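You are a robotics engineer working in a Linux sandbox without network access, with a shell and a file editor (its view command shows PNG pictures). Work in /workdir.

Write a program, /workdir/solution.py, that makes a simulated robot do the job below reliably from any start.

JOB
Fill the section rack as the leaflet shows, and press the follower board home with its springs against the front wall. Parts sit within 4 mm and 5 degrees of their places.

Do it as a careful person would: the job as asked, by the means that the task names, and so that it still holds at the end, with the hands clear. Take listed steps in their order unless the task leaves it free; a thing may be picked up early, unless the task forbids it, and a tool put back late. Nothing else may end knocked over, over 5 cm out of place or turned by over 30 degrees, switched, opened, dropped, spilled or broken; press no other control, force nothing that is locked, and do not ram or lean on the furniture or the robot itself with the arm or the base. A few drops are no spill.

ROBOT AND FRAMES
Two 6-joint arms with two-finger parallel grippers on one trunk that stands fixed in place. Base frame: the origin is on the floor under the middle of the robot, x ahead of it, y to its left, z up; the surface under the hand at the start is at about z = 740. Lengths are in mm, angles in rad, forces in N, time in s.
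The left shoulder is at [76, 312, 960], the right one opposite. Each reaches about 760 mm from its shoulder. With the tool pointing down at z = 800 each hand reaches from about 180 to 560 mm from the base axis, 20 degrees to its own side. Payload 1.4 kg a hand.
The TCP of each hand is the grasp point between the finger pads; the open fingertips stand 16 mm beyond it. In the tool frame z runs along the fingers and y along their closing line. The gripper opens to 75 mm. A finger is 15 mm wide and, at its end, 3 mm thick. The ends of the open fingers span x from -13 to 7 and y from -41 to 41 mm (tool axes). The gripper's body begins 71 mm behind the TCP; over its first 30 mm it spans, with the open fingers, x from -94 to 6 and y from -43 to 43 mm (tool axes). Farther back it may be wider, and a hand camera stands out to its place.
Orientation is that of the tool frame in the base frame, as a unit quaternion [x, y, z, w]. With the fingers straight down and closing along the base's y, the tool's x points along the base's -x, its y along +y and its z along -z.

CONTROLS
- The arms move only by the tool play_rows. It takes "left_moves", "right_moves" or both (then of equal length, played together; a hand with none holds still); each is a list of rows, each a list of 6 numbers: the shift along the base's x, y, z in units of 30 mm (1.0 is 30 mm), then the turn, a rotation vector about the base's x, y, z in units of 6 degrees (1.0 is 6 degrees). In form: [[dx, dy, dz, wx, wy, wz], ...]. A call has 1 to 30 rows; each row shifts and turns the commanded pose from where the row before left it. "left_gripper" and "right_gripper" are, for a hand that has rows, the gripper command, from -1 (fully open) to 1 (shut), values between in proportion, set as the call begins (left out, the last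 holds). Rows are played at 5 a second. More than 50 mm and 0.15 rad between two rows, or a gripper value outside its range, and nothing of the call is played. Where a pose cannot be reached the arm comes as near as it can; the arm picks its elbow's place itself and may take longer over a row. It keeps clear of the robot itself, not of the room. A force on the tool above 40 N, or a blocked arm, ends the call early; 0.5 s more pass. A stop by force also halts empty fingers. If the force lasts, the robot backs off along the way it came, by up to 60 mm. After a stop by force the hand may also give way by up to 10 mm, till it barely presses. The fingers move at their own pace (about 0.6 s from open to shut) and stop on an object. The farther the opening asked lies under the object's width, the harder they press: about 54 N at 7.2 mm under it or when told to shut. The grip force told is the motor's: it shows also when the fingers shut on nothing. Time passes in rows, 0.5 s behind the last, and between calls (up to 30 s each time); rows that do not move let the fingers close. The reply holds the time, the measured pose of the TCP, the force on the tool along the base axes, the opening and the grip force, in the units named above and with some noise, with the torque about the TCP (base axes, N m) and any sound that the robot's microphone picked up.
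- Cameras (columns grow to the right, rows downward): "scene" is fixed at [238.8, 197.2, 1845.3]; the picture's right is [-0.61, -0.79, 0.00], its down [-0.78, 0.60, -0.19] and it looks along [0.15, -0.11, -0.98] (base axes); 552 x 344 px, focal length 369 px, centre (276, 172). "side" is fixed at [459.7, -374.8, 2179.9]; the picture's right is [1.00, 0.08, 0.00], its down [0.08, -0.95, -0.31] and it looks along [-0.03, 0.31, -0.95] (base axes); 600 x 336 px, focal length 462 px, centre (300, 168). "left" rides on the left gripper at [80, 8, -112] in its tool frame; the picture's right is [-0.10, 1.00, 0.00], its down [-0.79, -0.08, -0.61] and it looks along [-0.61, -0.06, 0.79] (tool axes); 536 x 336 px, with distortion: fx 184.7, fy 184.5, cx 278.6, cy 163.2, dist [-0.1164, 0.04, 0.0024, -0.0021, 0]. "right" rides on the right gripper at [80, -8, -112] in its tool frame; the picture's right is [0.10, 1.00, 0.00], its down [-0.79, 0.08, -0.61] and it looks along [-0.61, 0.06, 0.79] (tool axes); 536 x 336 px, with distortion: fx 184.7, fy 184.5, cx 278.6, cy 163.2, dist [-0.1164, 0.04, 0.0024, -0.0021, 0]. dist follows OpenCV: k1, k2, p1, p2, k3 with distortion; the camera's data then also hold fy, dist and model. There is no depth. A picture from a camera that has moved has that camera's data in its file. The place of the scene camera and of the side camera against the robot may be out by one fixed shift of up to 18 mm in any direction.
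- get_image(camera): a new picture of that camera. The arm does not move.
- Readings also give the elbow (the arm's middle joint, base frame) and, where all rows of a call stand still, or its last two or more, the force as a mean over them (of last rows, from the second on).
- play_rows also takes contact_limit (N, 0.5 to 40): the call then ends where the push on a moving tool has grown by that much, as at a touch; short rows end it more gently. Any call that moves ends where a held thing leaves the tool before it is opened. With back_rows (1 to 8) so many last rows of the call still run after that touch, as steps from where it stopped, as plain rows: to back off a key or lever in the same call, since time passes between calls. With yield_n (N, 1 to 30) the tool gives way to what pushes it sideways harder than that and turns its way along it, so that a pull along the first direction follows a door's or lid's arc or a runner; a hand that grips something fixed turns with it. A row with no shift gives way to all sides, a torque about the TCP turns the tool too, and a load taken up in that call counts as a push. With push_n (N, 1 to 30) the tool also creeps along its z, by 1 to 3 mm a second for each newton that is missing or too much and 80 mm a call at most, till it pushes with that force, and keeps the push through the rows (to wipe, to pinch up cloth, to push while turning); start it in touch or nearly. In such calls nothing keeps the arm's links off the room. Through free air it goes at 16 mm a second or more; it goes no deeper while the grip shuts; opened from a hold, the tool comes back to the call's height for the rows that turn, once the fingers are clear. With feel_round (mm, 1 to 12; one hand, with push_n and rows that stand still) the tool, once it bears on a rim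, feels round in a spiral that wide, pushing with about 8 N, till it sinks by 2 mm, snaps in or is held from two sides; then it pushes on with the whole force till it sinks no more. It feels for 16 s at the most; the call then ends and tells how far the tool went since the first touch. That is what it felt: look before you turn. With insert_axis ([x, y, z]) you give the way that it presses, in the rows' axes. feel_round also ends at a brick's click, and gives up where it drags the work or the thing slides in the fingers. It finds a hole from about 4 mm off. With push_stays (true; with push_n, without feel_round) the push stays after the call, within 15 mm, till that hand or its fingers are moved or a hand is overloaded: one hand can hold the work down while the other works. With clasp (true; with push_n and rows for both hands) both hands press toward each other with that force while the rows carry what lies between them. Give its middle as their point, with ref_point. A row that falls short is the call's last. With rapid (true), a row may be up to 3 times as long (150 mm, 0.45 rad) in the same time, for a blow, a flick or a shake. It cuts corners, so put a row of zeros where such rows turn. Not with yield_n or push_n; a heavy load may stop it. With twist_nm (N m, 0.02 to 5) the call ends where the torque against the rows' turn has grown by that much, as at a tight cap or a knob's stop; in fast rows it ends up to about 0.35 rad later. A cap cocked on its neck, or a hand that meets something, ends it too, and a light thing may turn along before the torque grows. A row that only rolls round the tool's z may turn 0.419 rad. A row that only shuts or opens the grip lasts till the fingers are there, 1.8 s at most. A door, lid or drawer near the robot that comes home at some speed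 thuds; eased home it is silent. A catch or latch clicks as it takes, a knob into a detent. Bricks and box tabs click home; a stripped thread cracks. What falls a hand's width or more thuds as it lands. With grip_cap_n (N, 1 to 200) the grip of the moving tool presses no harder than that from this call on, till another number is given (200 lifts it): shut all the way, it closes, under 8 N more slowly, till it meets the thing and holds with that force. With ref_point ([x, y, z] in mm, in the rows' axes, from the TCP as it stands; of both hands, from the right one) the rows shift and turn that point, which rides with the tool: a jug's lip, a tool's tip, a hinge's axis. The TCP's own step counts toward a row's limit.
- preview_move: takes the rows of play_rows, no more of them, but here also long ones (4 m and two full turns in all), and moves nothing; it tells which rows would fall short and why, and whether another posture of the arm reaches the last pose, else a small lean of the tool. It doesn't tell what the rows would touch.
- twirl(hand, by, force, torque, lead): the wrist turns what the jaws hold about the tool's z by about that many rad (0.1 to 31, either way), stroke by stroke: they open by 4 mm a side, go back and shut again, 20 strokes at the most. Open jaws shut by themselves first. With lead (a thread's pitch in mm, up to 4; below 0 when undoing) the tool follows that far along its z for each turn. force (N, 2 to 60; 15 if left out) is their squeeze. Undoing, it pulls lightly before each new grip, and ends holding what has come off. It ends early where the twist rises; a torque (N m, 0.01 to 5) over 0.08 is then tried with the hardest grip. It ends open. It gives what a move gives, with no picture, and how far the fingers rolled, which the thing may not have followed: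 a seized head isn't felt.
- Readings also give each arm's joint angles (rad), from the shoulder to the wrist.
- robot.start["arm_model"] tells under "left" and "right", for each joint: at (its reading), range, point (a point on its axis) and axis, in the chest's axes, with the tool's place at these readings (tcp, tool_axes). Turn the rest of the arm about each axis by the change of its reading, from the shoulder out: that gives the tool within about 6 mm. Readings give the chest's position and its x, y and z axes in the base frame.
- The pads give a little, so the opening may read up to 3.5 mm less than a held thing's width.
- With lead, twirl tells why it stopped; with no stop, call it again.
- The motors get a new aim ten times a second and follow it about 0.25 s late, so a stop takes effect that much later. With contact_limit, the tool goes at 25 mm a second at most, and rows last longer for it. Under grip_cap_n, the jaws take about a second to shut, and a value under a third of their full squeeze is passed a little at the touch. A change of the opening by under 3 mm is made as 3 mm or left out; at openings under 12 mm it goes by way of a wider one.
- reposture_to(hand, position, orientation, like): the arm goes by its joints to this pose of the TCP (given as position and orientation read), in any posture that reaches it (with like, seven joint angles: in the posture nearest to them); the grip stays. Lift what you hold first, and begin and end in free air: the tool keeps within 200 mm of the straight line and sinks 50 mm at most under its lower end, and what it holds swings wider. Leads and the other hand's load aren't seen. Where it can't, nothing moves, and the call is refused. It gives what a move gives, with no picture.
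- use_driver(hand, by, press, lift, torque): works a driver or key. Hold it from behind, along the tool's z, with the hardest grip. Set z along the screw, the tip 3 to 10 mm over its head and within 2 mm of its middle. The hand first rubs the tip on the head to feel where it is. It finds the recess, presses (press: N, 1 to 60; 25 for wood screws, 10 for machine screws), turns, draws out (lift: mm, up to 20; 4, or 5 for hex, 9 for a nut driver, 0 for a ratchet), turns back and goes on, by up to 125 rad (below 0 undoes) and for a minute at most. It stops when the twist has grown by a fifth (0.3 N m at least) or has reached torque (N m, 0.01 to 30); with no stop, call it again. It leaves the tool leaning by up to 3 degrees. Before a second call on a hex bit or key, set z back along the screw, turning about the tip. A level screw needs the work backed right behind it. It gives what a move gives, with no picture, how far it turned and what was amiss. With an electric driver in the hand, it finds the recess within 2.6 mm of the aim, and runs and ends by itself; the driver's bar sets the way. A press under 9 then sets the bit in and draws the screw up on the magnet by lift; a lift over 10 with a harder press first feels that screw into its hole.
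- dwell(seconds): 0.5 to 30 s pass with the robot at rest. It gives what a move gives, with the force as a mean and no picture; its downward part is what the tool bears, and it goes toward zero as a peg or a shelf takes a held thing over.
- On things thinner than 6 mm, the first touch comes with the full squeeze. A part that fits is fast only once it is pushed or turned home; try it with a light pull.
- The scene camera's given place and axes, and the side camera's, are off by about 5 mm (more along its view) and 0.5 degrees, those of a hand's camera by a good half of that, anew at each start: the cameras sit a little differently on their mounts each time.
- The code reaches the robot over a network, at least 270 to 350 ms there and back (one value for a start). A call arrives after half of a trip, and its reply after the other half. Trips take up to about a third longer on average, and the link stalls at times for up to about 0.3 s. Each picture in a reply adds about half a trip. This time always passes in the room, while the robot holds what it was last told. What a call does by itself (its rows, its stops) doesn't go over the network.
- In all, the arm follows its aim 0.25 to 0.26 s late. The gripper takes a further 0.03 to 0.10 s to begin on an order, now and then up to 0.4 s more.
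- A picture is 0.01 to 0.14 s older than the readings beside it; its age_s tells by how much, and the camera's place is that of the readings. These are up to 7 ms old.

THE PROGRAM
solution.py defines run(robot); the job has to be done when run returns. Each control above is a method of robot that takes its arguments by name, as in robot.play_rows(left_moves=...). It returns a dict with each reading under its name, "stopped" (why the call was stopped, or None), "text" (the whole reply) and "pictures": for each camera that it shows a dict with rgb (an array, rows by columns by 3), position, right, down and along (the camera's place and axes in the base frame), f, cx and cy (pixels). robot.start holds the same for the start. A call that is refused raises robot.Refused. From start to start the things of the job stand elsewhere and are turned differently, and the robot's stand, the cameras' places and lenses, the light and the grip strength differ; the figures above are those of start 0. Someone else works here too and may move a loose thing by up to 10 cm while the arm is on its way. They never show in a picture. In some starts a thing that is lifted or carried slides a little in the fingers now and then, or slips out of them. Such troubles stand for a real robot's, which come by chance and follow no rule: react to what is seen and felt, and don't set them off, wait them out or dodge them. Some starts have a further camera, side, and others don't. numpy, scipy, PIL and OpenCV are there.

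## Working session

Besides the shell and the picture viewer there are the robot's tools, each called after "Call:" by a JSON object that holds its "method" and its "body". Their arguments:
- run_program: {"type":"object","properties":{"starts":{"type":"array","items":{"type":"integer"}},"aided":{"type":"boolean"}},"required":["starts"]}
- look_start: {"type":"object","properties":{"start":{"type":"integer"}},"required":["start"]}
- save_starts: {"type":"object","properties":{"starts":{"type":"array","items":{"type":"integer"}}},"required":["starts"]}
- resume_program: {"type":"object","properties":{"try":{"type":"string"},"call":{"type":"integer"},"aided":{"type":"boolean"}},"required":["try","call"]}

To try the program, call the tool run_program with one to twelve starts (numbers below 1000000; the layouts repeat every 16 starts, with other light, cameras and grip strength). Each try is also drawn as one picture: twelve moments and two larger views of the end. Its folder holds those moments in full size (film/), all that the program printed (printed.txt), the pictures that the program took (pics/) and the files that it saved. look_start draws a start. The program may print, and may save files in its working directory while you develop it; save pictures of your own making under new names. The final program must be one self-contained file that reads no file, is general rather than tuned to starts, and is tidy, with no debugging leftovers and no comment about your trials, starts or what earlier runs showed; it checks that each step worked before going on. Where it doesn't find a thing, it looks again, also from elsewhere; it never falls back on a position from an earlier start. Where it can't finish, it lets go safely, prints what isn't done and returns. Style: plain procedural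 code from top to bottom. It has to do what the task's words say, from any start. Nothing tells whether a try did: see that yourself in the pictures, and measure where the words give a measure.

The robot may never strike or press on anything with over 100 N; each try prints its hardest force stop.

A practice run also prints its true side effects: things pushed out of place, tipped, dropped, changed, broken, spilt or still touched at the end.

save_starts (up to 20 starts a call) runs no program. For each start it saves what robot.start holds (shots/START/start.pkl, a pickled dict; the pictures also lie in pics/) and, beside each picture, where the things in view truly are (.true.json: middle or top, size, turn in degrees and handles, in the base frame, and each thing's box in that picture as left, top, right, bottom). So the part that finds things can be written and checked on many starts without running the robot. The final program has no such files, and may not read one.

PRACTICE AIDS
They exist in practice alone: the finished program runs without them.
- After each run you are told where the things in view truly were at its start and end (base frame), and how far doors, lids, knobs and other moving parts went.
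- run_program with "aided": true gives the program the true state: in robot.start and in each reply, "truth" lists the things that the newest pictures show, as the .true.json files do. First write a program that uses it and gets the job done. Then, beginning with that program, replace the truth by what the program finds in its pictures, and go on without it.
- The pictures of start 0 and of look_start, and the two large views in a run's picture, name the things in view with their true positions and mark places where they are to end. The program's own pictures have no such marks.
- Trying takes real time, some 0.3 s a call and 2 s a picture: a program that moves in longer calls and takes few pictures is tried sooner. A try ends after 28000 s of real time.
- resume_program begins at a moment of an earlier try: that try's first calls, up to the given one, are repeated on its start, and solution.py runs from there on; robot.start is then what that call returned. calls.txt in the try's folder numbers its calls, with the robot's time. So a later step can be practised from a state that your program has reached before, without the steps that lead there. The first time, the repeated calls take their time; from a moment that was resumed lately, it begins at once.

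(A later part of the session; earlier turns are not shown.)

```bash
cd /workdir && ls && ls src && wc -l src/* && cat final.sh build.sh
```

```text
__pycache__
aik.py
ba1.py
ba2.py
ba3.py
ba4.py
ba5.pkl
ba5.py
build.sh
chk.py
core.py
d1.py
d10.py
d11.py
d12.py
d13.py
d2.py
d3.py
d4.py
d5.py
d6.py
d7.py
d8.py
d9.py
dry.py
drysum.py
e60.py
e61.py
e62.py
e63.py
e64.py
e65.py
e66.py
e70.py
e71.py
e72.py
e73.py
e74.py
e80.py
e81.py
e82.py
e83.py
e84.py
ed.py
ex
ex.py
final.sh
fit5.pkl
kin.py
lib0.py
mont.py
odd
odd2
pics
plan_draw.py
retr.py
runs
shots
solution.py
solution_base052.py
solution_v13.py
solution_v14.py
src
src_old
src_v10
src_v11
src_v12
src_v13
src_v14
src_v2
src_v3
src_v4
src_v5
src_v6
src_v7
src_v8
src_v9
start0
summ.py
t1.py
t10.py
t11.py
t12.py
t13.py
t14.py
t15.py
t16.py
t17.py
t18.py
t19.py
t2.py
t20.py
t21.py
t22.py
t3.py
t30.py
t31.py
t32.py
t33.py
t34.py
t35.py
t36.py
t37.py
t38.py
t39.py
t4.py
t40.py
t41.py
t42.py
t43.py
t44.py
t45.py
t46.py
t5.py
t50.py
t51.py
t52.py
t53.py
t54.py
t55.py
t56.py
t57.py
t58.py
t59.py
t6.py
t60.py
t61.py
t62.py
t63.py
t64.pkl
t64.py
t65.py
t66.py
t67.py
t68.py
t69.py
t7.py
t70.py
t71.py
t72.py
t73.py
t74.py
t75.py
t76.py
t77.py
t78.py
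t79.py
t8.py
t80.py
t81.py
t82.py
t83.py
t84.py
t85.py
t86.py
t87.py
t9.py
t90.py
t91.py
t92.py
t93.py
t94.py
v
vis0.py
10_geometry.py
20_shapes.py
30_vision.py
35_search.py
40_motion.py
50_paths.py
60_plan.py
65_handle.py
70_insert.py
80_job.py
dbg.py
   187 src/10_geometry.py
   157 src/20_shapes.py
   323 src/30_vision.py
   305 src/35_search.py
   148 src/40_motion.py
   104 src/50_paths.py
   399 src/60_plan.py
   202 src/65_handle.py
   213 src/70_insert.py
   217 src/80_job.py
   162 src/dbg.py
  2417 total
#!/bin/bash
cat /workdir/src/[0-8]*.py > /workdir/solution.py
python3 -m py_compile /workdir/solution.py
#!/bin/bash
# dev build: sources + helpers + the given run file
cat /workdir/src/[0-8]*.py /workdir/src/dbg.py "$@" > /workdir/solution.py
python3 -m py_compile /workdir/solution.py
```

```bash
cd /workdir && cat src/80_job.py src/70_insert.py
```

```text
# ---------------------------------------------------------------- the job

# The left camera's places and what it looks at; the right one's are their mirror images.
LOOKOUTS = (((220, 380, 1100), (420, 400, 800)), ((170, 300, 1090), (290, 150, 790)), ((230, 200, 1110), (430, 20, 830)),
            ((330, 280, 1060), (450, 20, 830)), ((330, 480, 1060), (460, 280, 800)), ((230, 520, 1070), (430, 500, 800)),
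            ((340, 170, 1050), (560, 220, 800)), ((300, 240, 1060), (450, 430, 790)), ((210, 150, 1070), (310, 330, 790)))


def survey(W, stray):
    """Views of the whole table by the free hands, from places that stray from the lookouts by up to so much."""
    views = []
    for hand in free_hands(W):
        set_grip(W, hand, 75)
        for lookout in LOOKOUTS:
            eye, target = (np.array(lookout) + W['random'].uniform(-stray, stray, (2, 3)) * [1, 1, 0]) * [1, SIDE[hand], 1]
            if is_in_reach(W, hand, aim(W, hand, eye, target)):
                travel(W, hand, aim(W, hand, eye, target), CEILING + 32)
                views.append(snap(W, hand))
        park(W, hand)
    return views


def note_table(W):
    """The stands stay where the boards were found. The table reaches as far as things stand on it, and on at its ends.

    Its back is left to the leaflet."""
    W['stands'] = [('stand', t['pose']) for t in loose(W) if t['kind'] in ('separator', 'follower')]
    feet = np.concatenate([apply(M, foot_points(kind))[:, :2] for kind, M in solids_but(W, None)])
    W['table'] = feet.min(0) - [0, 160], np.array([rack_of(W)['pose'][0, 3] + 90, feet[:, 1].max() + 160])


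def take_stock(W):
    """Find the rack and, if both hands are free, the loose parts."""
    views = []
    for stray in (0, 30, 45):
        views += survey(W, stray)
        found = find_rack_again(W, views) if W['things'] else find_rack(W, views)
        if found and (len(free_hands(W)) < 2 or find_parts(W, views)):
            break
    need(found, 'the rack is not to be found')
    if 'table' not in W:
        note_table(W)


def clear_rack(W):
    """A section that has fallen upright into an open cell stays there. Any other on the rack is stood on the table."""
    for thing in loose(W, 'leaning section') if len(placed(W)) >= len(SLOTS) else []:
        M = in_rack(W, thing)
        cells = [place for kind, places in STEPS if kind == 'section' for place in spins(kind, open_places(W, places))]
        place = min(cells, key=lambda place: apart('section', M, place))
        if (np.abs(untwist(inverse(place) @ M)) < spread_of(60, 25, 30, 15, 15, 15)).all():
            thing.update(kind='section', place=place)
            W['row'] = place[1, 3]
    while things := [t for t in loose(W) if gap([middle_of(t['kind'], t['pose'])], 'rack', rack_of(W)['pose']) < 20]:
        way = best_righting(W, things)
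        need(way, 'a section lies on the rack and cannot be taken')
        move(W, way)


def bring_rack_near(W):
    """Drag the rack to where the arms are sure of its far places; sections in its way are moved aside first."""
    for _ in range(8):
        way = best_rack_move(W)
        swept, blockers, _ = in_the_way(W, way['goal'] if way else rack_of(W)['pose'])
        aside = best_move(W, blockers, swept)
        if aside:
            move(W, aside)
        elif way:
            need(not blockers, 'there is no room to bring the rack nearer')
            drag(W, way)
        else:
            return


def pick_up(W, kind, places):
    """Pick up a part for one of the places. A section that can't be held well for them is first stood up or elsewhere."""
    rack = rack_of(W)['pose']
    least, hand, grasp = easiest_hold(W, rack, kind, places)
    way = best_way_in(W, kind, places)
    for _ in range(4 * (kind == 'section')):
        if way and way['cost'] < least + 5:
            break
        aside = best_move(W, loose(W, kind), [], (hand, grasp))
        if not aside and not way:
            aside = best_move(W, loose(W, kind), [], (other(hand), grasp)) or best_righting(W, loose(W))
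        if not aside:
            break
        move(W, aside)
        way = best_way_in(W, kind, places)
    need(loose(W, kind), f'a {kind} is missing or cannot be stood up')
    need(way, f'no {kind} can be brought to its place')
    make_room(W, way, rack @ arrival(W, way['hand'], kind, way['goal']))
    grab(W, way)
    lift(W, way)


def fetch(W, kind, places):
    """Get a part into a hand that can bring it to one of the places. Returns the part and its place."""
    if len(free_hands(W)) == 2:
        pick_up(W, kind, places)
    else:
        park(W, free_hands(W)[0])
    thing = next(t for t in W['things'] if t['hand'])
    for _ in range(5 * (kind == 'follower')):
        way = best_takeover(W, thing, places[0])
        if not way:
            break
        hand_over(W, way)
    return thing, best_place(W, thing, places)[1]


def check_parts(W):
    """Bring both cameras to the rack and see to its newest parts."""
    for hand in HANDS:
        watch(W, hand, [tool_of(W, other(hand))])
    seat_parts(W)


def fill_rack(W):
    if placed(W) and len(free_hands(W)) == 2:
        check_parts(W)
    for kind, places in STEPS:
        while open_places(W, places):
            insert(W, *fetch(W, kind, open_places(W, places)))
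            seat_parts(W)


def take_rack_back(W):
    """Push the filled rack back to where it stood, and see that its parts still sit."""
    rack = rack_of(W)
    home = rack.get('home', rack['pose'])
    for _ in range(5):
        way = best_push(W, home)
        if way is None:
            break
        push(W, way)
        check_parts(W)
    need(np.linalg.norm((rack['pose'] - home)[:2, 3]) < 45, 'the rack does not go back to its place')


def clear_hands(W):
    """Let go of all but a part that is still safely carried, and draw the hands back."""
    for hand in HANDS:
        thing = held_by(W, hand)
        if thing and thing['place'] is not None:
            let_go(W, hand, thing['width'] + 5, rack_of(W)['pose'] @ thing['place'], PLAY[thing['kind']])
        elif thing and not is_gripping(W, hand, thing['width']):
            forget(W, [thing])
        elif not thing and W['reading'][hand + '_grasp_force'] > 5:
            set_grip(W, hand, W['opening'][hand] + 8)
        M = tool_of(W, hand)
        if hand in free_hands(W) and M[2, 3] < ceiling_for(W, hand, M) + 20 and is_in_reach(W, hand, M @ shift(z=-40)):
            back_off(W, hand)
    for hand in sorted(HANDS, key=lambda hand: -SIDE[hand] * tool_of(W, hand)[1, 3]):
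        park(W, hand)
        anchor(W, hand)


def put_back(W, boards):
    """Stand a held section on the table and, if told, a held board in its stand."""
    for thing in [t for t in W['things'] if t['hand']]:
        if thing['kind'].endswith('section'):
            spot = best_spot(W, thing)
            need(spot is not None, 'there is no free spot for a section')
            set_down(W, thing, spot)
        elif boards:
            set_down(W, thing, thing['home'])


def put_back_by_touch(W):
    """Lower what is still held until it bears on something, at the spot that it came from, and let it go."""
    for hand in set(HANDS) - set(free_hands(W)):
        thing = held_by(W, hand)
        travel(W, hand, true_tool(hand, W['cal'][hand], way_down(W, thing, thing['home'])[0]))
        read(W, W['robot'].play_rows(**{hand + '_moves': [[0, 0, -0.2, 0, 0, 0]] * 25}, contact_limit=15))
        W['command'][hand] = forward(hand, W['joints'][hand])
        let_go(W, hand, 75, thing['home'], standing(thing['kind'], 10, 5))


def work(W):
    """Returns None if the job is done, or else why not. It is given up when several fresh looks bring it no further."""
    progress, reason = [], None
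    while progress.count(len(placed(W))) < 4:
        progress.append(len(placed(W)))
        try:
            clear_hands(W)
            take_stock(W)
            put_back(W, boards=False)
            clear_rack(W)
            bring_rack_near(W)
            fill_rack(W)
            take_rack_back(W)
            return None if 'snap' in W['heard'] else 'the follower has not been heard to snap home'
        except (Trouble, W['robot'].Refused) as trouble:
            reason = str(trouble)
            print(f'Taking a fresh look, since {reason}.')
    return reason


def run(robot):
    W = new_world(robot)
    reason = work(W)
    for attempt in range(4):
        try:
            if attempt > 1:
                put_back_by_touch(W)
            clear_hands(W)
            put_back(W, boards=True)
            clear_hands(W)
            break
        except (Trouble, robot.Refused) as trouble:
            print(f'The hands are not clear yet, since {trouble}.')
    if reason is not None:
        left_out = [kind for kind, places in STEPS for _ in open_places(W, places)]
        print(f"Not done, since {reason}. Still to go in: {', '.join(left_out) or 'nothing'}.")


# ---------------------------------------------------------------- putting parts into the rack

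# How far across its row each attempt aims beside a part's place.
STRAYS = (0, 0, 0, -0.7, 0.7, -1.2, 1.2)
# How far from its middle each attempt presses on the follower.
PRESSES = (0, 0, 40, -40, 0, 0)


def tool_for(W, thing, M):
    """The tool's pose that has its held thing at M in the rack's frame."""
    return rack_of(W)['pose'] @ M @ inverse(thing['pose'])


def in_rack(W, thing):
    return inverse(rack_of(W)['pose']) @ pose_of(W, thing)


def foot_heights(W, thing):
    return apply(in_rack(W, thing), foot_points(thing['kind']))[:, 2]


def lead(W, thing, *poses, step=2.5):
    """Lead a held thing through poses in the rack's frame."""
    go_through(W, thing['hand'], [tool_for(W, thing, M) for M in poses], step)


def line_up(W, thing, M, above, within):
    """Look and correct until the shoulder alone can bring the held thing down to M."""
    hand, is_out = thing['hand'], apply(M, foot_points(thing['kind']))[:, 2].min() + above > RACK_HEIGHT
    for _ in range(3):
        need(is_in_reach(W, hand, tool_for(W, thing, M)), f"the {thing['kind']} cannot be brought to its place as it is held")
        goal = nod_above(W, hand, tool_for(W, thing, M), above)
        error = error_to(W, hand, goal, marks_of(thing))
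        settle(W, hand, goal, within, marks_of(thing), hops=is_out)
        if error < 5:
            break
        look(W, HANDS, rack_of(W), thing)


def dip(W, thing, height):
    """Sink the held thing's lowest corner to a height in the rack. One joint alone keeps its line best."""
    hand, way = thing['hand'], foot_heights(W, thing).min() - height
    follow(W, hand, [nodded(hand, W['joints'][hand], way * k / 4) for k in range(1, 5)])


def seen_heights(W, thing):
    look(W, HANDS, rack_of(W), thing)
    return foot_heights(W, thing)


def sinks_freely(W, thing, place):
    """Whether a board that seems to be in goes on down. A corner that is still caught stays plainly behind."""
    lead(W, thing, posed(thing['kind'], place, 0, 0, RACK_HEIGHT - 24))
    return seen_heights(W, thing).max() < RACK_HEIGHT - 17


def enter_separator(W, thing, place, attempt):
    """One corner goes in first and is pushed to its slot's end, from further off with each attempt; then the other follows.

    Returns whether both are in."""
    s, rim, y, more = low_end(W, thing['hand'], place), RACK_HEIGHT, STRAYS[attempt], min(attempt, 3)
    line_up(W, thing, posed('separator', place, -(1.4 + 0.8 * more) * s, y, rim - 0.5, 0, 4 * s), 4.5, 0.8)
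    dip(W, thing, rim - 10)
    if seen_heights(W, thing).min() > rim - 2.5:
        return False
    line_up(W, thing, posed('separator', place, (0.6 + 1.3 * more) * s, y, rim - 10.4, 0, 2.5 * s), 4.5, 0.8)
    dip(W, thing, rim - 20)
    if seen_heights(W, thing).max() < rim - 2.5:
        return sinks_freely(W, thing, place)
    # the second corner bears on the rim, and is rubbed about until it drops
    M, pivot = shift(3 * s, 0, -6) @ in_rack(W, thing), shift(113 * s, place[1, 3])
    lead(W, thing, *[pivot @ turn(z=angle) @ inverse(pivot) @ M for angle in (0, 1.2, -1.2, 0)], step=1.5)
    return seen_heights(W, thing).max() < rim - 2.5 and sinks_freely(W, thing, place)


def enter_rim(W, thing, place, y):
    """One end goes in first and feels for the side wall, or pushes a neighbour to it; then the other end follows.

    Returns whether both are in."""
    kind, s, rim = thing['kind'], low_end(W, thing['hand'], place), RACK_HEIGHT
    clear = max([3] + [4 - s * offset_of(W, t)[0] for t in neighbours(W, place)])
    line_up(W, thing, posed(kind, place, -clear * s, y, rim, 0, TIP[kind] * s), 5, 1.3)
    dip(W, thing, rim - 7)
    lead(W, thing, posed(kind, place, 2.5 * s, y, rim - 7.5, 0, TIP[kind] * s), posed(kind, place, 2 * s, y, rim - 10))
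    return seen_heights(W, thing).max() < rim - 4


def enter_section(W, thing, place, attempt):
    """Below the rim, the front edge drops behind its separator and pushes it on. Returns whether it is in its cell."""
    top, front, stray = SEPARATOR_TOP, place[1, 3] < SLOTS[2], STRAYS[attempt]
    if not enter_rim(W, thing, place, (-5 if front else -1.5) + stray):
        return False
    if front:
        steps = [(-5, top - 8), (1.5, top - 16)]
    else:
        steps = [(4.5 + stray, top + 2, 8), (4 + stray, top - 7, 8), (-4.5, top - 8, 8), (-4, top - 13, 3), (-1.5, top - 18)]
    lead(W, thing, *[posed('section', place, 0, *step) for step in steps])
    return seen_heights(W, thing).max() < top - 5


def enter_follower(W, thing, place, attempt):
    return enter_rim(W, thing, place, STRAYS[attempt] - 3) and sinks_freely(W, thing, place)


PLAY = {'separator': spread_of(0.5, 0.4, 4, 0.2, 0.7, 0.1), 'section': spread_of(1.5, 1, 4, 0.7, 0.5, 0.5),
        'follower': spread_of(0.8, 1, 4, 0.7, 0.7, 0.3)}
ENTER = {'separator': enter_separator, 'section': enter_section, 'follower': enter_follower}


def release(W, thing):
    """Lower a part that is in its cell as far as the fingers have room, and let it go.

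    The front row is open to the front, and might bounce away. Its foot is set against the separator, and it leans forward
    where that lets the fingers take it further down."""
    hand, kind, place = thing['hand'], thing['kind'], thing['place']
    front = place[1, 3] == ROWS[-1]
    tips = [0] + [tip for tip in (3, 6) if front and is_in_reach(W, hand, tool_for(W, thing, posed(kind, place, 0, 0, 0, tip)))]
    heights = {(opening, tip): release_height(W, thing, place, inverse(thing['pose']), opening, tip) or 36
               for opening, tip in product(thing['width'] + np.array([4, 7, 10]), tips)}
    opening, tip = min(heights, key=lambda choice: heights[choice] - 0.6 * choice[0] + 0.5 * choice[1])
    height, first, y = heights[opening, tip], min(92, foot_heights(W, thing).min() - 5), 1.5 * front
    lead(W, thing, posed(kind, place, 0, y, first), posed(kind, place, 0, y, height + 8, tip), step=8)
    lead(W, thing, posed(kind, place, 0, y, height - 4 * (height == place[2, 3]), tip))
    let_go(W, hand, opening, rack_of(W)['pose'] @ place, PLAY[kind])
    # rising in the plane of the fingers, they don't hook the part
    M = tool_of(W, hand)
    go_through(W, hand, [shift(*way * ([0, 0, 1] - M[2, 1] * M[:3, 1])) @ M for way in (15, 45)], 4)


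def insert(W, thing, place):
    """Bring the held part into its cell of the rack and let it go."""
    hand, kind = thing['hand'], thing['kind']
    above = tool_for(W, thing, arrival(W, hand, kind, place))
    travel(W, hand, above)
    watch(W, other(hand), list(between(above, tool_for(W, thing, place), 40)) + [above])
    look(W, HANDS, rack_of(W), thing, thorough=True)
    for attempt in range(len(STRAYS)):
        if ENTER[kind](W, thing, place, attempt):
            thing['place'], W['row'], W['heard'] = place, place[1, 3], ''
            release(W, thing)
            return
        lead(W, thing, shift(z=RACK_HEIGHT + 6 - foot_heights(W, thing).min()) @ in_rack(W, thing), step=5)
    raise Trouble(f'the {kind} does not go in')


def offset_of(W, thing):
    """The way from a part's place to its middle, along the rack's axes."""
    return middle_of(thing['kind'], in_rack(W, thing)) - middle_of(thing['kind'], thing['place'])


def is_seated(W, thing):
    """Whether a part is near enough to its place where it is free. Along its row it is put right by its neighbour.

    The follower is a push fit: it stands a little high until it is heard to snap home."""
    x, y, z = offset_of(W, thing)
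    return 'snap' in W['heard'] if thing['kind'] == 'follower' else max(-y, z - 0.5) < 3.3 and max(y, -z) < 5 and abs(x) < 12


def press(W, thing, along):
    """Press on the follower's top edge with the shut fingers, so far from its middle, harder and harder until it snaps."""
    rack, top = rack_of(W)['pose'], HEIGHT['follower']
    pushes = np.array([pinch(along, 0, top, heading, lean) @ shift(x=-2) for heading in (0, 180) for lean in range(-25, 26, 5)])
    tools = [shift(z=z) @ thing['pose'] @ pushes for z in (45, 0, -50)]
    costs = {hand: 10 * (1 + pushes[:, 2, 2]) + strain(W, hand, tools, 48) for hand in HANDS}
    hand = min(HANDS, key=lambda hand: costs[hand].min() + np.linalg.norm(tool_of(W, hand)[:3, 3] - rack[:3, 3]) / 50)
    at = thing['pose'] @ pushes[costs[hand].argmin()]
    watch(W, other(hand), [tool_of(W, hand), shift(z=40) @ at, at])
    travel(W, hand, shift(z=25) @ at)
    set_grip(W, hand, 0)
    look(W, HANDS, rack_of(W), thing)
    at, high = thing['pose'] @ pushes[costs[hand].argmin()], max(0, offset_of(W, thing)[2])
    settle(W, hand, shift(z=6) @ at, 1.2)
    go_through(W, hand, [at], 3)
    # the soft joints press the harder, the further their aim lies beyond the board
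    for beyond in np.arange(7, high + 110, 7):
        way, force = (tool_of(W, hand) - at)[:3, 3], np.linalg.norm(W['reading'][hand + '_wrist_force'])
        has_slipped = np.linalg.norm(way[:2]) > 7 or way[2] < -high - 12
        if is_seated(W, thing) or has_slipped or force > 32 or not is_in_reach(W, hand, shift(z=-beyond) @ at):
            break
        follow(W, hand, [joints_for(hand, W['cal'][hand], shift(z=-beyond) @ at)])
    go_through(W, hand, [shift(z=45) @ at], 6)
    unsettle(W, [thing], thing['pose'], spread_of(1, 1, 1 + high, 0.5, 1, 0.3))


def newest_row(W):
    """The parts of the row that was filled last; the follower counts with the row that it presses on."""
    return [t for t in placed(W) if t['place'][1, 3] in (W['row'], max(W['row'], ROWS[-1]))]


def seat_parts(W):
    """See that the newest parts stand at their places, and put them right where they don't. The follower is pressed home."""
    parts = newest_row(W)
    for attempt in range(4):
        look(W, HANDS, rack_of(W), *parts)
        amiss = [t for t in parts if not is_seated(W, t) and (t['kind'] != 'follower' or W['presses'] < len(PRESSES))]
        if not amiss:
            return
        part = max(amiss, key=lambda t: (t['kind'] == 'follower', np.linalg.norm(offset_of(W, t)[1:])))
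        need(attempt < 3, f"a {part['kind']} does not sit at its place")
        if part['kind'] == 'follower':
            W['presses'] += 1
            press(W, part, PRESSES[W['presses'] - 1])
        else:
            way = best_regrasp(W, part)
            need(way, f"a {part['kind']} is off its place and cannot be taken again")
            make_room(W, way, part['pose'])
            grab(W, way)
            lift(W, way)
            over = tool_for(W, part, posed(part['kind'], part['place'], 0, 0, foot_heights(W, part).min()))
            settle(W, way['hand'], over, 1.5, marks_of(part))
            release(W, part)
```

```bash
cd /workdir && cat src/10_geometry.py src/40_motion.py src/dbg.py
```

```text
"""Fill the section rack: three separators, eight sections from the back row on, then the follower board.

The hand cameras find the things by their edges and calibrate the soft arms on them. Every grasp and every
insertion is checked in pictures; after any trouble the hands draw back and the table is surveyed anew.
"""
from itertools import islice, product

import cv2
import numpy as np
from scipy.fft import fft2, ifft2
from scipy.ndimage import gaussian_filter
from scipy.spatial import cKDTree
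from scipy.spatial.transform import Rotation

HANDS = ('left', 'right')
TABLE = 740.0
DOWN = np.diag([-1.0, 1.0, -1.0, 1.0])


class Trouble(Exception):
    """A step has not worked out."""


def need(condition, otherwise):
    if not condition:
        raise Trouble(otherwise)


# ---------------------------------------------------------------- poses

def pose(R=np.eye(3), p=(0, 0, 0)):
    M = np.eye(4)
    M[:3, :3], M[:3, 3] = R, p
    return M


def shift(x=0.0, y=0.0, z=0.0):
    return pose(p=(x, y, z))


def twist(v):
    """Pose from a shift (mm) and a rotation vector (rad)."""
    return pose(cv2.Rodrigues(np.array(v[3:], float))[0], v[:3])


def turn(x=0.0, y=0.0, z=0.0):
    """Pose from a rotation vector in degrees."""
    return twist(np.r_[0, 0, 0, np.radians([x, y, z])])


def about(axis, angles):
    """Poses turned about one axis (0, 1 or 2) by angles in rad."""
    M = np.zeros(np.shape(angles) + (4, 4)) + np.eye(4)
    a, b = (axis + 1) % 3, (axis + 2) % 3
    M[..., a, a] = M[..., b, b] = np.cos(angles)
    M[..., b, a], M[..., a, b] = np.sin(angles), -np.sin(angles)
    return M


def untwist(M):
    return np.r_[M[:3, 3], Rotation.from_matrix(M[:3, :3]).as_rotvec()]


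def inverse(M):
    return pose(M[:3, :3].T, -M[:3, :3].T @ M[:3, 3])


def carry(M):
    """The matrix that takes a twist in the frame M to the same motion as a twist in M's parent frame."""
    A = np.kron(np.eye(2), M[:3, :3])
    A[:3, 3:] = np.cross(M[:3, 3], M[:3, :3].T).T
    return A


def apply(M, points):
    return np.asarray(points, float) @ np.swapaxes(M[..., :3, :3], -1, -2) + M[..., None, :3, 3]


def spread_of(x, y, z, about_x, about_y, about_z):
    return np.r_[x, y, z, np.radians([about_x, about_y, about_z])]


def yaw_of(M):
    return np.degrees(np.arctan2(M[1, 0], M[0, 0]))


def upright(M, z):
    return shift(M[0, 3], M[1, 3], z) @ turn(z=yaw_of(M))


def grid(x0, x1, y0, y1, z0, z1, step=20.0):
    axes = [np.linspace(a, b, int(np.ceil((b - a) / step)) + 1) for a, b in ((x0, x1), (y0, y1), (z0, z1))]
    return np.stack(np.meshgrid(*axes), -1).reshape(-1, 3)


def between(A, B, step=10.0):
    """Poses on the straight way from A to B, without A."""
    v = untwist(inverse(A) @ B)
    n = int(max(np.linalg.norm(v[:3]), 200 * np.linalg.norm(v[3:])) / step) + 1
    return np.array([A @ twist(v * k / n) for k in range(1, n + 1)])


# ---------------------------------------------------------------- arms

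SIDE = {'left': 1, 'right': -1}
Q_LOW = np.array([-2.583, -1.536, 0.035, -1.536, 0.035, -2.059])
Q_HIGH = np.array([3.019, 2.059, 3.054, 1.536, 3.107, 2.059])
UPPER_ARM, FOREARM, FOREARM_BEND = 264.0, np.hypot(245, 60), np.arctan2(60, 245)
WRIST_LINK, WRIST_RADIUS, WRIST_TO_TCP = 74.0, 70.0, np.array([44.0, 0.0, 166.35])


def other(hand):
    return HANDS[hand == 'left']


def shoulder(hand):
    return np.array([60.0, 300.0 * SIDE[hand], 960.0])


def forward(hand, q):
    """Tool poses for joint angles (..., 6)."""
    s, q = SIDE[hand], np.asarray(q, float)
    heading, fore = -s * q[..., 0], q[..., 1] + q[..., 2] - FOREARM_BEND
    lean = np.pi - q[..., 1] - q[..., 2] - q[..., 3]
    r = 20 + UPPER_ARM * np.sin(q[..., 1]) + FOREARM * np.sin(fore) + WRIST_LINK * np.sin(lean)
    z = UPPER_ARM * np.cos(q[..., 1]) + FOREARM * np.cos(fore) - WRIST_LINK * np.cos(lean)
    M = about(2, heading) @ about(1, -lean) @ about(0, s * (q[..., 4] - np.pi / 2)) @ about(2, s * q[..., 5]) @ DOWN
    M[..., :3, 3] = (np.stack([r * np.cos(heading), r * np.sin(heading), z], -1)
                     + shoulder(hand) + M[..., :3, :3] @ WRIST_TO_TCP)
    return M


def backward(hand, M):
    """Joint angles for tool poses (..., 4, 4); the elbow is past its end where they are too far."""
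    s, R = SIDE[hand], M[..., :3, :3]
    w = M[..., :3, 3] - R @ WRIST_TO_TCP - shoulder(hand)
    heading = np.arctan2(w[..., 1], w[..., 0])
    c, n, d = np.cos(heading), np.sin(heading), R[..., 2]
    lean = np.arctan2(d[..., 0] * c + d[..., 1] * n, -d[..., 2])
    r = np.hypot(w[..., 0], w[..., 1]) - 20 - WRIST_LINK * np.sin(lean)
    z = w[..., 2] + WRIST_LINK * np.cos(lean)
    bend = np.arccos(np.clip((r * r + z * z - UPPER_ARM ** 2 - FOREARM ** 2) / (2 * UPPER_ARM * FOREARM), -1, 1))
    q2 = np.arctan2(r, z) - np.arctan2(FOREARM * np.sin(bend), UPPER_ARM + FOREARM * np.cos(bend))
    q3 = np.where(bend > 0.2, bend + FOREARM_BEND, -1.0)
    q4 = np.pi - lean - q2 - bend - FOREARM_BEND
    q5 = np.pi / 2 + s * np.arcsin(np.clip(d[..., 1] * c - d[..., 0] * n, -1, 1))
    x0 = np.stack([-np.cos(lean) * c, -np.cos(lean) * n, -np.sin(lean)], -1)
    q6 = -s * np.arctan2((np.cross(x0, R[..., 0]) * d).sum(-1), (x0 * R[..., 0]).sum(-1))
    return np.stack([-s * heading, q2, q3, q4, q5, q6], -1)


def slack(q):
    """How far (rad) the joints are from their nearest end."""
    return np.minimum(q - Q_LOW, Q_HIGH - q).min(-1)


def loads(q):
    """The arm's own weight on shoulder, elbow and wrist, each about 1 when stretched out."""
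    upper, fore, hand = np.sin(q[..., 1]), np.sin(q[..., 1] + q[..., 2] - 0.15), np.sin(q[..., 1:4].sum(-1))
    return np.stack([0.55 * upper + 0.4 * fore + 0.1 * hand, 0.8 * fore + 0.25 * hand, hand], -1)


# An arm's calibration: where the hand truly is, against what the motors read.
OFFSET, SAG, BASE, MOUNT, TRIM = slice(0, 6), slice(6, 9), slice(9, 15), slice(15, 21), slice(21, 27)
TRIM_SPREAD = spread_of(0.6, 0.6, 0.6, 0.2, 0.2, 0.2)
ARM_SPREAD = np.r_[np.radians([0.6, 0.8, 0.8, 3.5, 2.5, 3.0]), np.radians([0.5] * 3), spread_of(12, 8, 4, 0.4, 0.6, 0.1),
                   spread_of(2, 2, 3, 0.3, 0.3, 0.3), TRIM_SPREAD]


def joint_error(cal, q):
    error = np.zeros_like(q) + cal[OFFSET]
    error[..., 1:4] += cal[SAG] * (loads(q) - [0.6, 0.7, 0.0])
    return error


def base_of(hand, cal):
    return shift(*shoulder(hand)) @ twist(cal[BASE]) @ shift(*-shoulder(hand))


def true_tool(hand, cal, q):
    return base_of(hand, cal) @ forward(hand, q + joint_error(cal, q)) @ twist(cal[TRIM])


def joints_for(hand, cal, M):
    """Motor angles that put the tool truly at M."""
    q = backward(hand, inverse(base_of(hand, cal)) @ M @ inverse(twist(cal[TRIM])))
    return q - joint_error(cal, q - cal[OFFSET])


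# ---------------------------------------------------------------- moving
# A joint moves only once its command leads it by a friction band. Each move adds that lead, and
# learns from where the joint came to rest.

BAND = np.radians([0.45, 0.75, 0.55, 0.8, 0.7, 0.8])
BAND_PER_LOAD = np.radians([0.8, 0.6, 0.0])
SCATTER = np.radians([0.07, 0.14, 0.17, 0.17, 0.1, 0.1])
JOINT_SETS = [[j for j in range(6) if bits >> j & 1] for bits in range(1, 64)]
TIP_MARKS = np.array([(40, 0, 10), (-40, 0, 10), (0, 0, -30)], float)


def read(W, reply):
    """Take in a reply. The coarse joint readings are sharpened by the fine reading of the tool's place."""
    W['reading'] = reply
    W['heard'] += reply.get('heard') or ''
    for hand in HANDS:
        q = np.delete(reply[hand + '_joint angles'], 2)
        places = forward(hand, q + np.eye(7, 6, -1) * 1e-4)[:, :3, 3]
        J = (places[1:] - places[0]).T / 1e-4
        W['joints'][hand] = q + J.T @ np.linalg.solve(J @ J.T + 1e4 * np.eye(3), reply[hand + '_position'] - places[0])
        W['opening'][hand] = reply[hand + '_gripper_width']


def new_world(robot):
    W = {'robot': robot, 'joints': {}, 'opening': {}, 'things': [], 'heard': '', 'presses': 0, 'random': np.random.default_rng(0),
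         'cal': {hand: np.zeros(len(ARM_SPREAD)) for hand in HANDS}, 'cov': np.diag(np.tile(ARM_SPREAD, 2) ** 2),
         'lead': {hand: np.zeros((2, 6)) for hand in HANDS}}
    for cal in W['cal'].values():
        cal[SAG], cal[BASE] = np.radians([0.4, -0.1, 0.6]), spread_of(0, 0, 0, 0, -0.5, 0)
    read(W, robot.start)
    W['trimmed_at'] = dict(W['joints'])
    W['command'] = {hand: forward(hand, W['joints'][hand]) for hand in HANDS}
    W['mount'] = {hand: inverse(W['command'][hand]) @ camera_of(robot.start['pictures'][hand]) for hand in HANDS}
    return W


def lead_for(W, hand, q, way):
    """What to add to the command of joints that go up (1), down (-1) or are to rest (0)."""
    band = BAND.copy()
    band[1:4] += BAND_PER_LOAD * np.abs(loads(q))
    down, up = W['lead'][hand]
    return way * band + np.where(way > 0, up, np.where(way < 0, down, (up + down) / 2))


def play(W, hand, commands):
    """Send joint commands as rows."""
    rows, last = [], W['command'][hand]
    for M in forward(hand, np.clip(commands, Q_LOW + 0.004, Q_HIGH - 0.004)):
        for step in between(last, M, 29.0 if np.linalg.norm(M[:3, 3] - last[:3, 3]) < 49 else 25.0):
            # the robot takes rows to 0.1 mm and 0.0001 rad
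            moved = np.round(step[:3, 3] - last[:3, 3], 1)
            turned = np.round(untwist(step @ inverse(last))[3:], 4)
            rows.append(np.r_[moved / 30, np.degrees(turned) / 6].tolist())
            last = pose(twist(np.r_[0, 0, 0, turned])[:3, :3] @ last[:3, :3], last[:3, 3] + moved)
    for first in range(0, len(rows), 30):
        reply = W['robot'].play_rows(**{hand + '_moves': rows[first:first + 30]})
        read(W, reply)
        W['command'][hand] = forward(hand, W['joints'][hand])
        need(not reply['stopped'], f"the {hand} arm has been stopped ({reply['stopped']})")
        need('out of reach' not in reply['text'], f'the {hand} arm has fallen short')
    W['command'][hand] = last


def anchor(W, hand):
    """Rows count from the last commanded pose, which a stop leaves unsure. This sets it anew."""
    M = forward(hand, W['joints'][hand])
    read(W, W['robot'].reposture_to(hand=hand, position=M[:3, 3].tolist(), like=list(W['reading'][hand + '_joint angles']),
                                    orientation=Rotation.from_matrix(M[:3, :3]).as_quat().tolist()))
    W['command'][hand] = M


def follow(W, hand, path, learn=False):
    """Lead the joints along a path of motor angles, one row each."""
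    held, way, commands = W['joints'][hand], np.zeros(6), []
    for q in path:
        moving = np.abs(q - held) > 0.0006
        way, held = np.where(moving, np.sign(q - held), way), np.where(moving, q, held)
        commands.append(q + lead_for(W, hand, q, way))
    goal = path[-1]
    play(W, hand, np.array(commands + [commands[-1]] * 3 + [goal + lead_for(W, hand, goal, np.zeros(6))]))
    if learn:
        missed = np.clip(goal - W['joints'][hand], -0.01, 0.01) * [way < 0, way > 0]
        W['lead'][hand] = np.clip(W['lead'][hand] + 0.6 * missed, -0.02, 0.02)


def go_through(W, hand, tools, step=15.0, learn=False):
    """Take the tool in straight lines through poses."""
    tools = [tool_of(W, hand)] + tools
    path = joints_for(hand, W['cal'][hand], np.concatenate([between(A, B, step) for A, B in zip(tools, tools[1:])]))
    need(slack(path).min() > -0.02, f'a pose is out of the {hand} arm\'s reach')
    follow(W, hand, path, learn)


def shove(W, hand, goal):
    """Take the tool to a goal against a load, giving the soft joints more lead as they trail, and relax there."""
    lag = np.zeros(6)
    for q in joints_for(hand, W['cal'][hand], between(tool_of(W, hand), goal, 8)):
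        follow(W, hand, [q + lag])
        lag = np.clip(0.8 * lag + 0.8 * (q - W['joints'][hand]), -0.3, 0.3)
    follow(W, hand, [W['joints'][hand]])


def misses(M, goal, marks):
    """The ways (mm) that marks on the tool have to go from M to the goal; height counts half."""
    return (apply(goal, marks) - apply(M, marks)) * [1, 1, 0.5]


def error_to(W, hand, goal, marks=TIP_MARKS):
    return np.linalg.norm(misses(tool_of(W, hand), goal, marks), axis=1).max()


def nudge(W, hand, goal, marks):
    """Motor angles that bring the marks near the goal by moving few joints."""
    q, here = W['joints'][hand], tool_of(W, hand)
    miss = misses(here, goal, marks).ravel()
    J = misses(here, true_tool(hand, W['cal'][hand], q + np.eye(6) * 1e-4), marks).reshape(6, -1).T / 1e-4
    nudges = [(np.inf, q)]
    for joints in JOINT_SETS:
        dq = np.zeros(6)
        dq[joints] = np.linalg.solve(J[:, joints].T @ J[:, joints] + 400 * np.eye(len(joints)), J[:, joints].T @ miss)
        if slack(q + dq) > 0:
            nudges.append((((miss - J @ dq) ** 2).sum() + 0.3 * ((J * SCATTER)[:, joints] ** 2).sum(), q + dq))
    return min(nudges, key=lambda result: result[0])[1]


def settle(W, hand, goal, within, marks=TIP_MARKS, hops=True):
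    """Bring marks on the tool to where they are at the goal. Where it sticks, it may hop."""
    for attempt in range(12):
        error = error_to(W, hand, goal, marks)
        if error < within:
            return
        if hops and error > 3.5 and attempt % 4 == 3:
            go_through(W, hand, [shift(z=9) @ tool_of(W, hand), shift(z=9) @ goal, shift(z=3) @ goal], 5)
        elif error > 6:
            go_through(W, hand, [goal], learn=True)
        else:
            follow(W, hand, [nudge(W, hand, goal, marks)], learn=True)
    need(error_to(W, hand, goal, marks) < 5, f'the {hand} hand does not come to its goal')


def set_grip(W, hand, opening):
    read(W, W['robot'].play_rows(**{hand + '_moves': [[0] * 6] * 5, hand + '_gripper': max(-1.0, 1 - opening / 37.5)}))


def snap(W, hand):
    return make_view(W, hand, W['robot'].get_image(camera=hand)['pictures'][hand])

# ---- development helpers
import pickle, copy, time, builtins, os, traceback
np.set_printoptions(suppress=True, linewidth=200, precision=2)
LOG = []
KINDS = {'section rack': 'rack', 'comb section': 'section', 'separator': 'separator', 'sprung follower board': 'follower'}
OFFLINE = os.environ.get('OFFLINE') == '1'
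if not OFFLINE:
    OUT = open('out.txt', 'w', buffering=1)
    def say(*a, **k): builtins.print(*a, file=OUT, **k)
    def print(*a, **k): say('PRINT', *a); builtins.print(*a, **k)
else:
    say = builtins.print
def freeze(W):
    return copy.deepcopy({k: v for k, v in W.items() if k not in ('robot', 'reading', 'views')})
def save_log():
    pickle.dump(LOG, open('log.pkl', 'wb'))
def truth_things(truth):
    out = []
    for t in truth:
        if t['name'] in KINDS and abs(t['centre'][1]) < 650:
            M = shift(t['centre'][0], t['centre'][1], t['foot_top_z'][0]) @ turn(z=t['yaw'])
            if KINDS[t['name']] == 'follower': M = M @ shift(y=5.6)
            out.append((KINDS[t['name']], M))
    return out
def overlay(W, view, k=2):
    im = np.clip(view['rgb'][..., ::-1] * (220 / np.percentile(view['rgb'], 97)), 0, 255).astype(np.uint8)
    im = cv2.resize(im, None, fx=k, fy=k, interpolation=cv2.INTER_CUBIC)
    if not W['things']: return im
    uv, n, style, J, owner, edge = edge_points(W, view, W['things'], np.zeros(len(W['cov'])))
    for u, o in zip((uv + .5) * k - .5, owner):
        cv2.circle(im, (int(round(u[0])), int(round(u[1]))), 1, (0, 0, 255) if W['things'][o]['hand'] else (0, 200, 0), -1)
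    return im
def show(M):
    return '%s %s' % (np.round(M[:3, 3], 1), np.round(Rotation.from_matrix(M[:3, :3]).as_euler('ZYX', degrees=True), 1))
def showv(M):
    v = untwist(M); return '%s %s' % (np.round(v[:3], 1), np.round(np.degrees(v[3:]), 1))
def showcal(W, h):
    c = W['cal'][h]; return '%s dq %s sag %s base %s mount %s %s' % (h[0], np.degrees(c[OFFSET]).round(1), np.degrees(c[SAG]).round(1), c[BASE].round(1), c[MOUNT][:3].round(1), np.degrees(c[MOUNT][3:]).round(1))
def centre_of(W, t): return apply(pose_of(W, t), [[0, 0, HEIGHT[t['kind']] / 2]])[0]
def truth_rel(W, t):
    T = W.get('truth')
    try:
        r = [x for x in T if x['name'] == 'section rack'][0]
        c = centre_of(W, t); x = min((x for x in T if KINDS.get(x['name']) == t['kind']), key=lambda x: np.linalg.norm(np.subtract(x['centre'], c)))
    except Exception: return ''
    R = shift(*r['centre'][:2], TABLE) @ turn(z=r['yaw'])
    return 'T %s tilt %s foot %.0f R %.0f %.0f %.0f' % (apply(inverse(R), [x['centre']])[0].round(1), x['tilt'], x['foot_top_z'][0] - TABLE, *r['centre'][:2], r['yaw'])
def est_rel(W, t):
    M = in_rack(W, t); z = foot_heights(W, t)
    N = M @ turn(z=180 * (M[0, 0] < 0))
    return 'c %s z %.1f..%.1f rot %s' % (apply(M, [[0, 0, HEIGHT[t['kind']] / 2]])[0].round(1), z.min(), z.max(), np.degrees(untwist(N)[3:]).round(1))
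def save_state(W, name):
    pickle.dump(freeze(W), open(name + '.pkl', 'wb')); say('STATE', name, 't', W['reading']['t'], 'calls', CALLS[0])
def load_state(robot, f):
    W = dict({'heard': '', 'presses': 0}, **pickle.load(open(f, 'rb'))); W['robot'] = Counted(robot); read(W, robot.start)
    if placed(W): W.setdefault('row', min(t['place'][1, 3] for t in placed(W) if t['kind'] == 'section' or len(placed(W)) < 4))
    return W
CALLS = [0]; NPIC = [0]; VIEWS = []; NSTATE = [0]
class Counted:
    def __init__(s, r): s.r = r; s.start = r.start; s.Refused = r.Refused
    def __getattr__(s, n):
        f = getattr(s.r, n)
        def g(*a, **k):
            CALLS[0] += 1
            r = f(*a, **k)
            if n == 'get_image': s.truth = r.get('truth') or []
            else:
                L = [l for l in r.get('text', '').split('\n') if l and not l.startswith(('t:', 'left_', 'right_', 'chest', 'truth', 'truly'))]
                if r.get('stopped') or any('reach' in l or 'ound' in l or 'heard' in l for l in L): say('  !!', n, r.get('stopped'), [l[:300] for l in L], [np.degrees(np.delete(r[h + '_joint angles'], 2)).round() for h in HANDS if h + '_moves' in k])
            return r
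        return g
def wrap(name):
    def deco(f):
        inner = globals()[name]
        globals()[name] = lambda *a, **k: f(inner, *a, **k)
    return deco
def caller(): return [f.name for f in traceback.extract_stack() if f.name not in ('<lambda>', '_', 'caller', 'seen_heights')][-1]
def verdict(robot):
    T = []
    for c in ('scene', 'left', 'right'): T += [t for t in robot.get_image(camera=c).get('truth') or [] if t not in T]
    r = [x for x in T if x['name'] == 'section rack']
    if not r: return
    R = inverse(shift(*r[0]['centre'][:2], TABLE) @ turn(z=r[0]['yaw'])); worst = []
    for kind, places in STEPS:
        for M in places:
            want = apply(M, [(0, -4.5 * (kind == 'follower'), HEIGHT[kind] / 2)])[0]
            c = [(np.linalg.norm(apply(R, [x['centre']])[0] - want), min(x['tilt'], 180 - x['tilt']), abs((x['yaw'] - r[0]['yaw'] + 90) % 180 - 90)) for x in T if KINDS.get(x['name']) == kind]
            worst.append(min(c) if c else (999, 0, 0))
    say('VERDICT', np.max(worst, 0).round(1), [round(w[0]) for w in worst])
@wrap('make_view')
def _(f, W, hand, picture): return dict(f(W, hand, picture), rgb=picture['rgb'])
if not OFFLINE:
    @wrap('new_world')
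    def _(f, robot):
        W = f(robot); W['robot'] = Counted(robot); return W
    @wrap('snap')
    def _(f, W, hand):
        v = f(W, hand); VIEWS.append(v)
        W['truth'] = (W.get('truth', []) if len(VIEWS) > 1 else []) + W['robot'].truth
        return v
    @wrap('look')
    def _(f, W, hands, *wanted, **kw):
        VIEWS.clear(); before = freeze(W); NPIC[0] += 1; who = caller()
        try: f(W, hands, *wanted, **kw)
        finally:
            LOG.append(dict(kind='look', n=NPIC[0], before=before, wanted=[W['things'].index(t) for t in wanted], views=[{k: x for k, x in v.items() if k not in ('image', 'slopes')} for v in VIEWS], truth=W.get('truth')))
            pickle.dump(LOG.pop(), open('look_%03d.pkl' % NPIC[0], 'wb'))
            cv2.imwrite('ov_%03d.jpg' % NPIC[0], np.vstack([overlay(W, v) for v in VIEWS]))
            t = wanted[-1]
            say('  %3d %-9s %s' % (NPIC[0], who[:9], '/'.join('%d' % (100 * t['seen'][1]) + '(%d)' % t['seen'][0] * (t['seen'][0] < 30) for t in wanted)), est_rel(W, t) if t['kind'] != 'rack' else show(t['pose']), truth_rel(W, t))
    @wrap('take_stock')
    def _(f, W):
        VIEWS.clear(); before = freeze(W); NSTATE[0] += 1
        try: f(W)
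        finally:
            pickle.dump((before, [{k: x for k, x in v.items() if k not in ('image', 'slopes')} for v in VIEWS], W.get('truth')), open('stock_%d.pkl' % NSTATE[0], 'wb'))
            say('stock', len(VIEWS), 'views', ' '.join('%s(%.0f,%.0f,%.0f)' % (t['kind'][:3], *t['pose'][:2, 3], yaw_of(t['pose'])) for t in W['things'] if t['place'] is None))
            for h in HANDS: say('  ', showcal(W, h))
        save_state(W, 's%d' % NSTATE[0])
    @wrap('grab')
    def _(f, W, way):
        t = way['thing']
        say('--', t['kind'], W['things'].index(t), 'at', t['pose'][:2, 3].round(), way['hand'], 'cost %.1f' % way['cost'], 'G', show(way['grasp']), '->', way.get('goal', np.eye(4))[:2, 3].round(), round(yaw_of(way.get('goal', np.eye(4)))), 't', W['reading']['t'])
        try: f(W, way)
        finally: say('      grip', W['opening'][way['hand']])
    @wrap('clear_hands')
    def _(f, W):
        NSTATE[0] += 1; save_state(W, 's%d' % NSTATE[0]); return f(W)
    @wrap('fetch')
    def _(f, W, *a):
        NSTATE[0] += 1; save_state(W, 's%d' % NSTATE[0]); return f(W, *a)
    @wrap('let_go')
    def _(f, W, hand, *a):
        say('      let go', est_rel(W, held_by(W, hand)), 'open %.0f' % a[0]); f(W, hand, *a)
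    @wrap('line_up')
    def _(f, W, t, M, *a):
        f(W, t, M, *a); say('      lined    ', est_rel(W, t), 'q3 %.0f' % np.degrees(W['joints'][t['hand']][2]))
    @wrap('need')
    def _(f, c, why):
        if not c: say('TROUBLE', why, 'in', '>'.join(x.name for x in traceback.extract_stack() if x.name not in ('<lambda>', '_') and x.name in globals()))
        f(c, why)
    @wrap('run')
    def _(f, robot):
        try: f(robot)
        except Exception: say(traceback.format_exc()[-900:]); builtins.print('CRASH')
        verdict(robot)
if not OFFLINE:
    @wrap('push')
    def _(f, W, way):
        t = way['thing']
        say('-- push', t['pose'][:2, 3].round(), way['hand'], 'cost %.1f' % way['cost'], 'G', show(way['grasp']), '->', way['goal'][:2, 3].round(), 'home', show(t['home']), 't', W['reading']['t'])
        f(W, way)
    @wrap('press')
    def _(f, W, thing, along):
        inner = globals()['follow']; log = []
        def g(W, hand, path, learn=False):
            inner(W, hand, path, learn)
            if W['opening'][hand] < 3: log.append('%.0f/%.0f' % (W['reading'][hand + '_wrist_force'][2], np.linalg.norm(W['reading'][hand + '_wrist_force'][:2])))
        globals()['follow'] = g
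        try: f(W, thing, along)
        finally: globals()['follow'] = inner; say('      PRESS', along, ' '.join(log), W['heard'])
```

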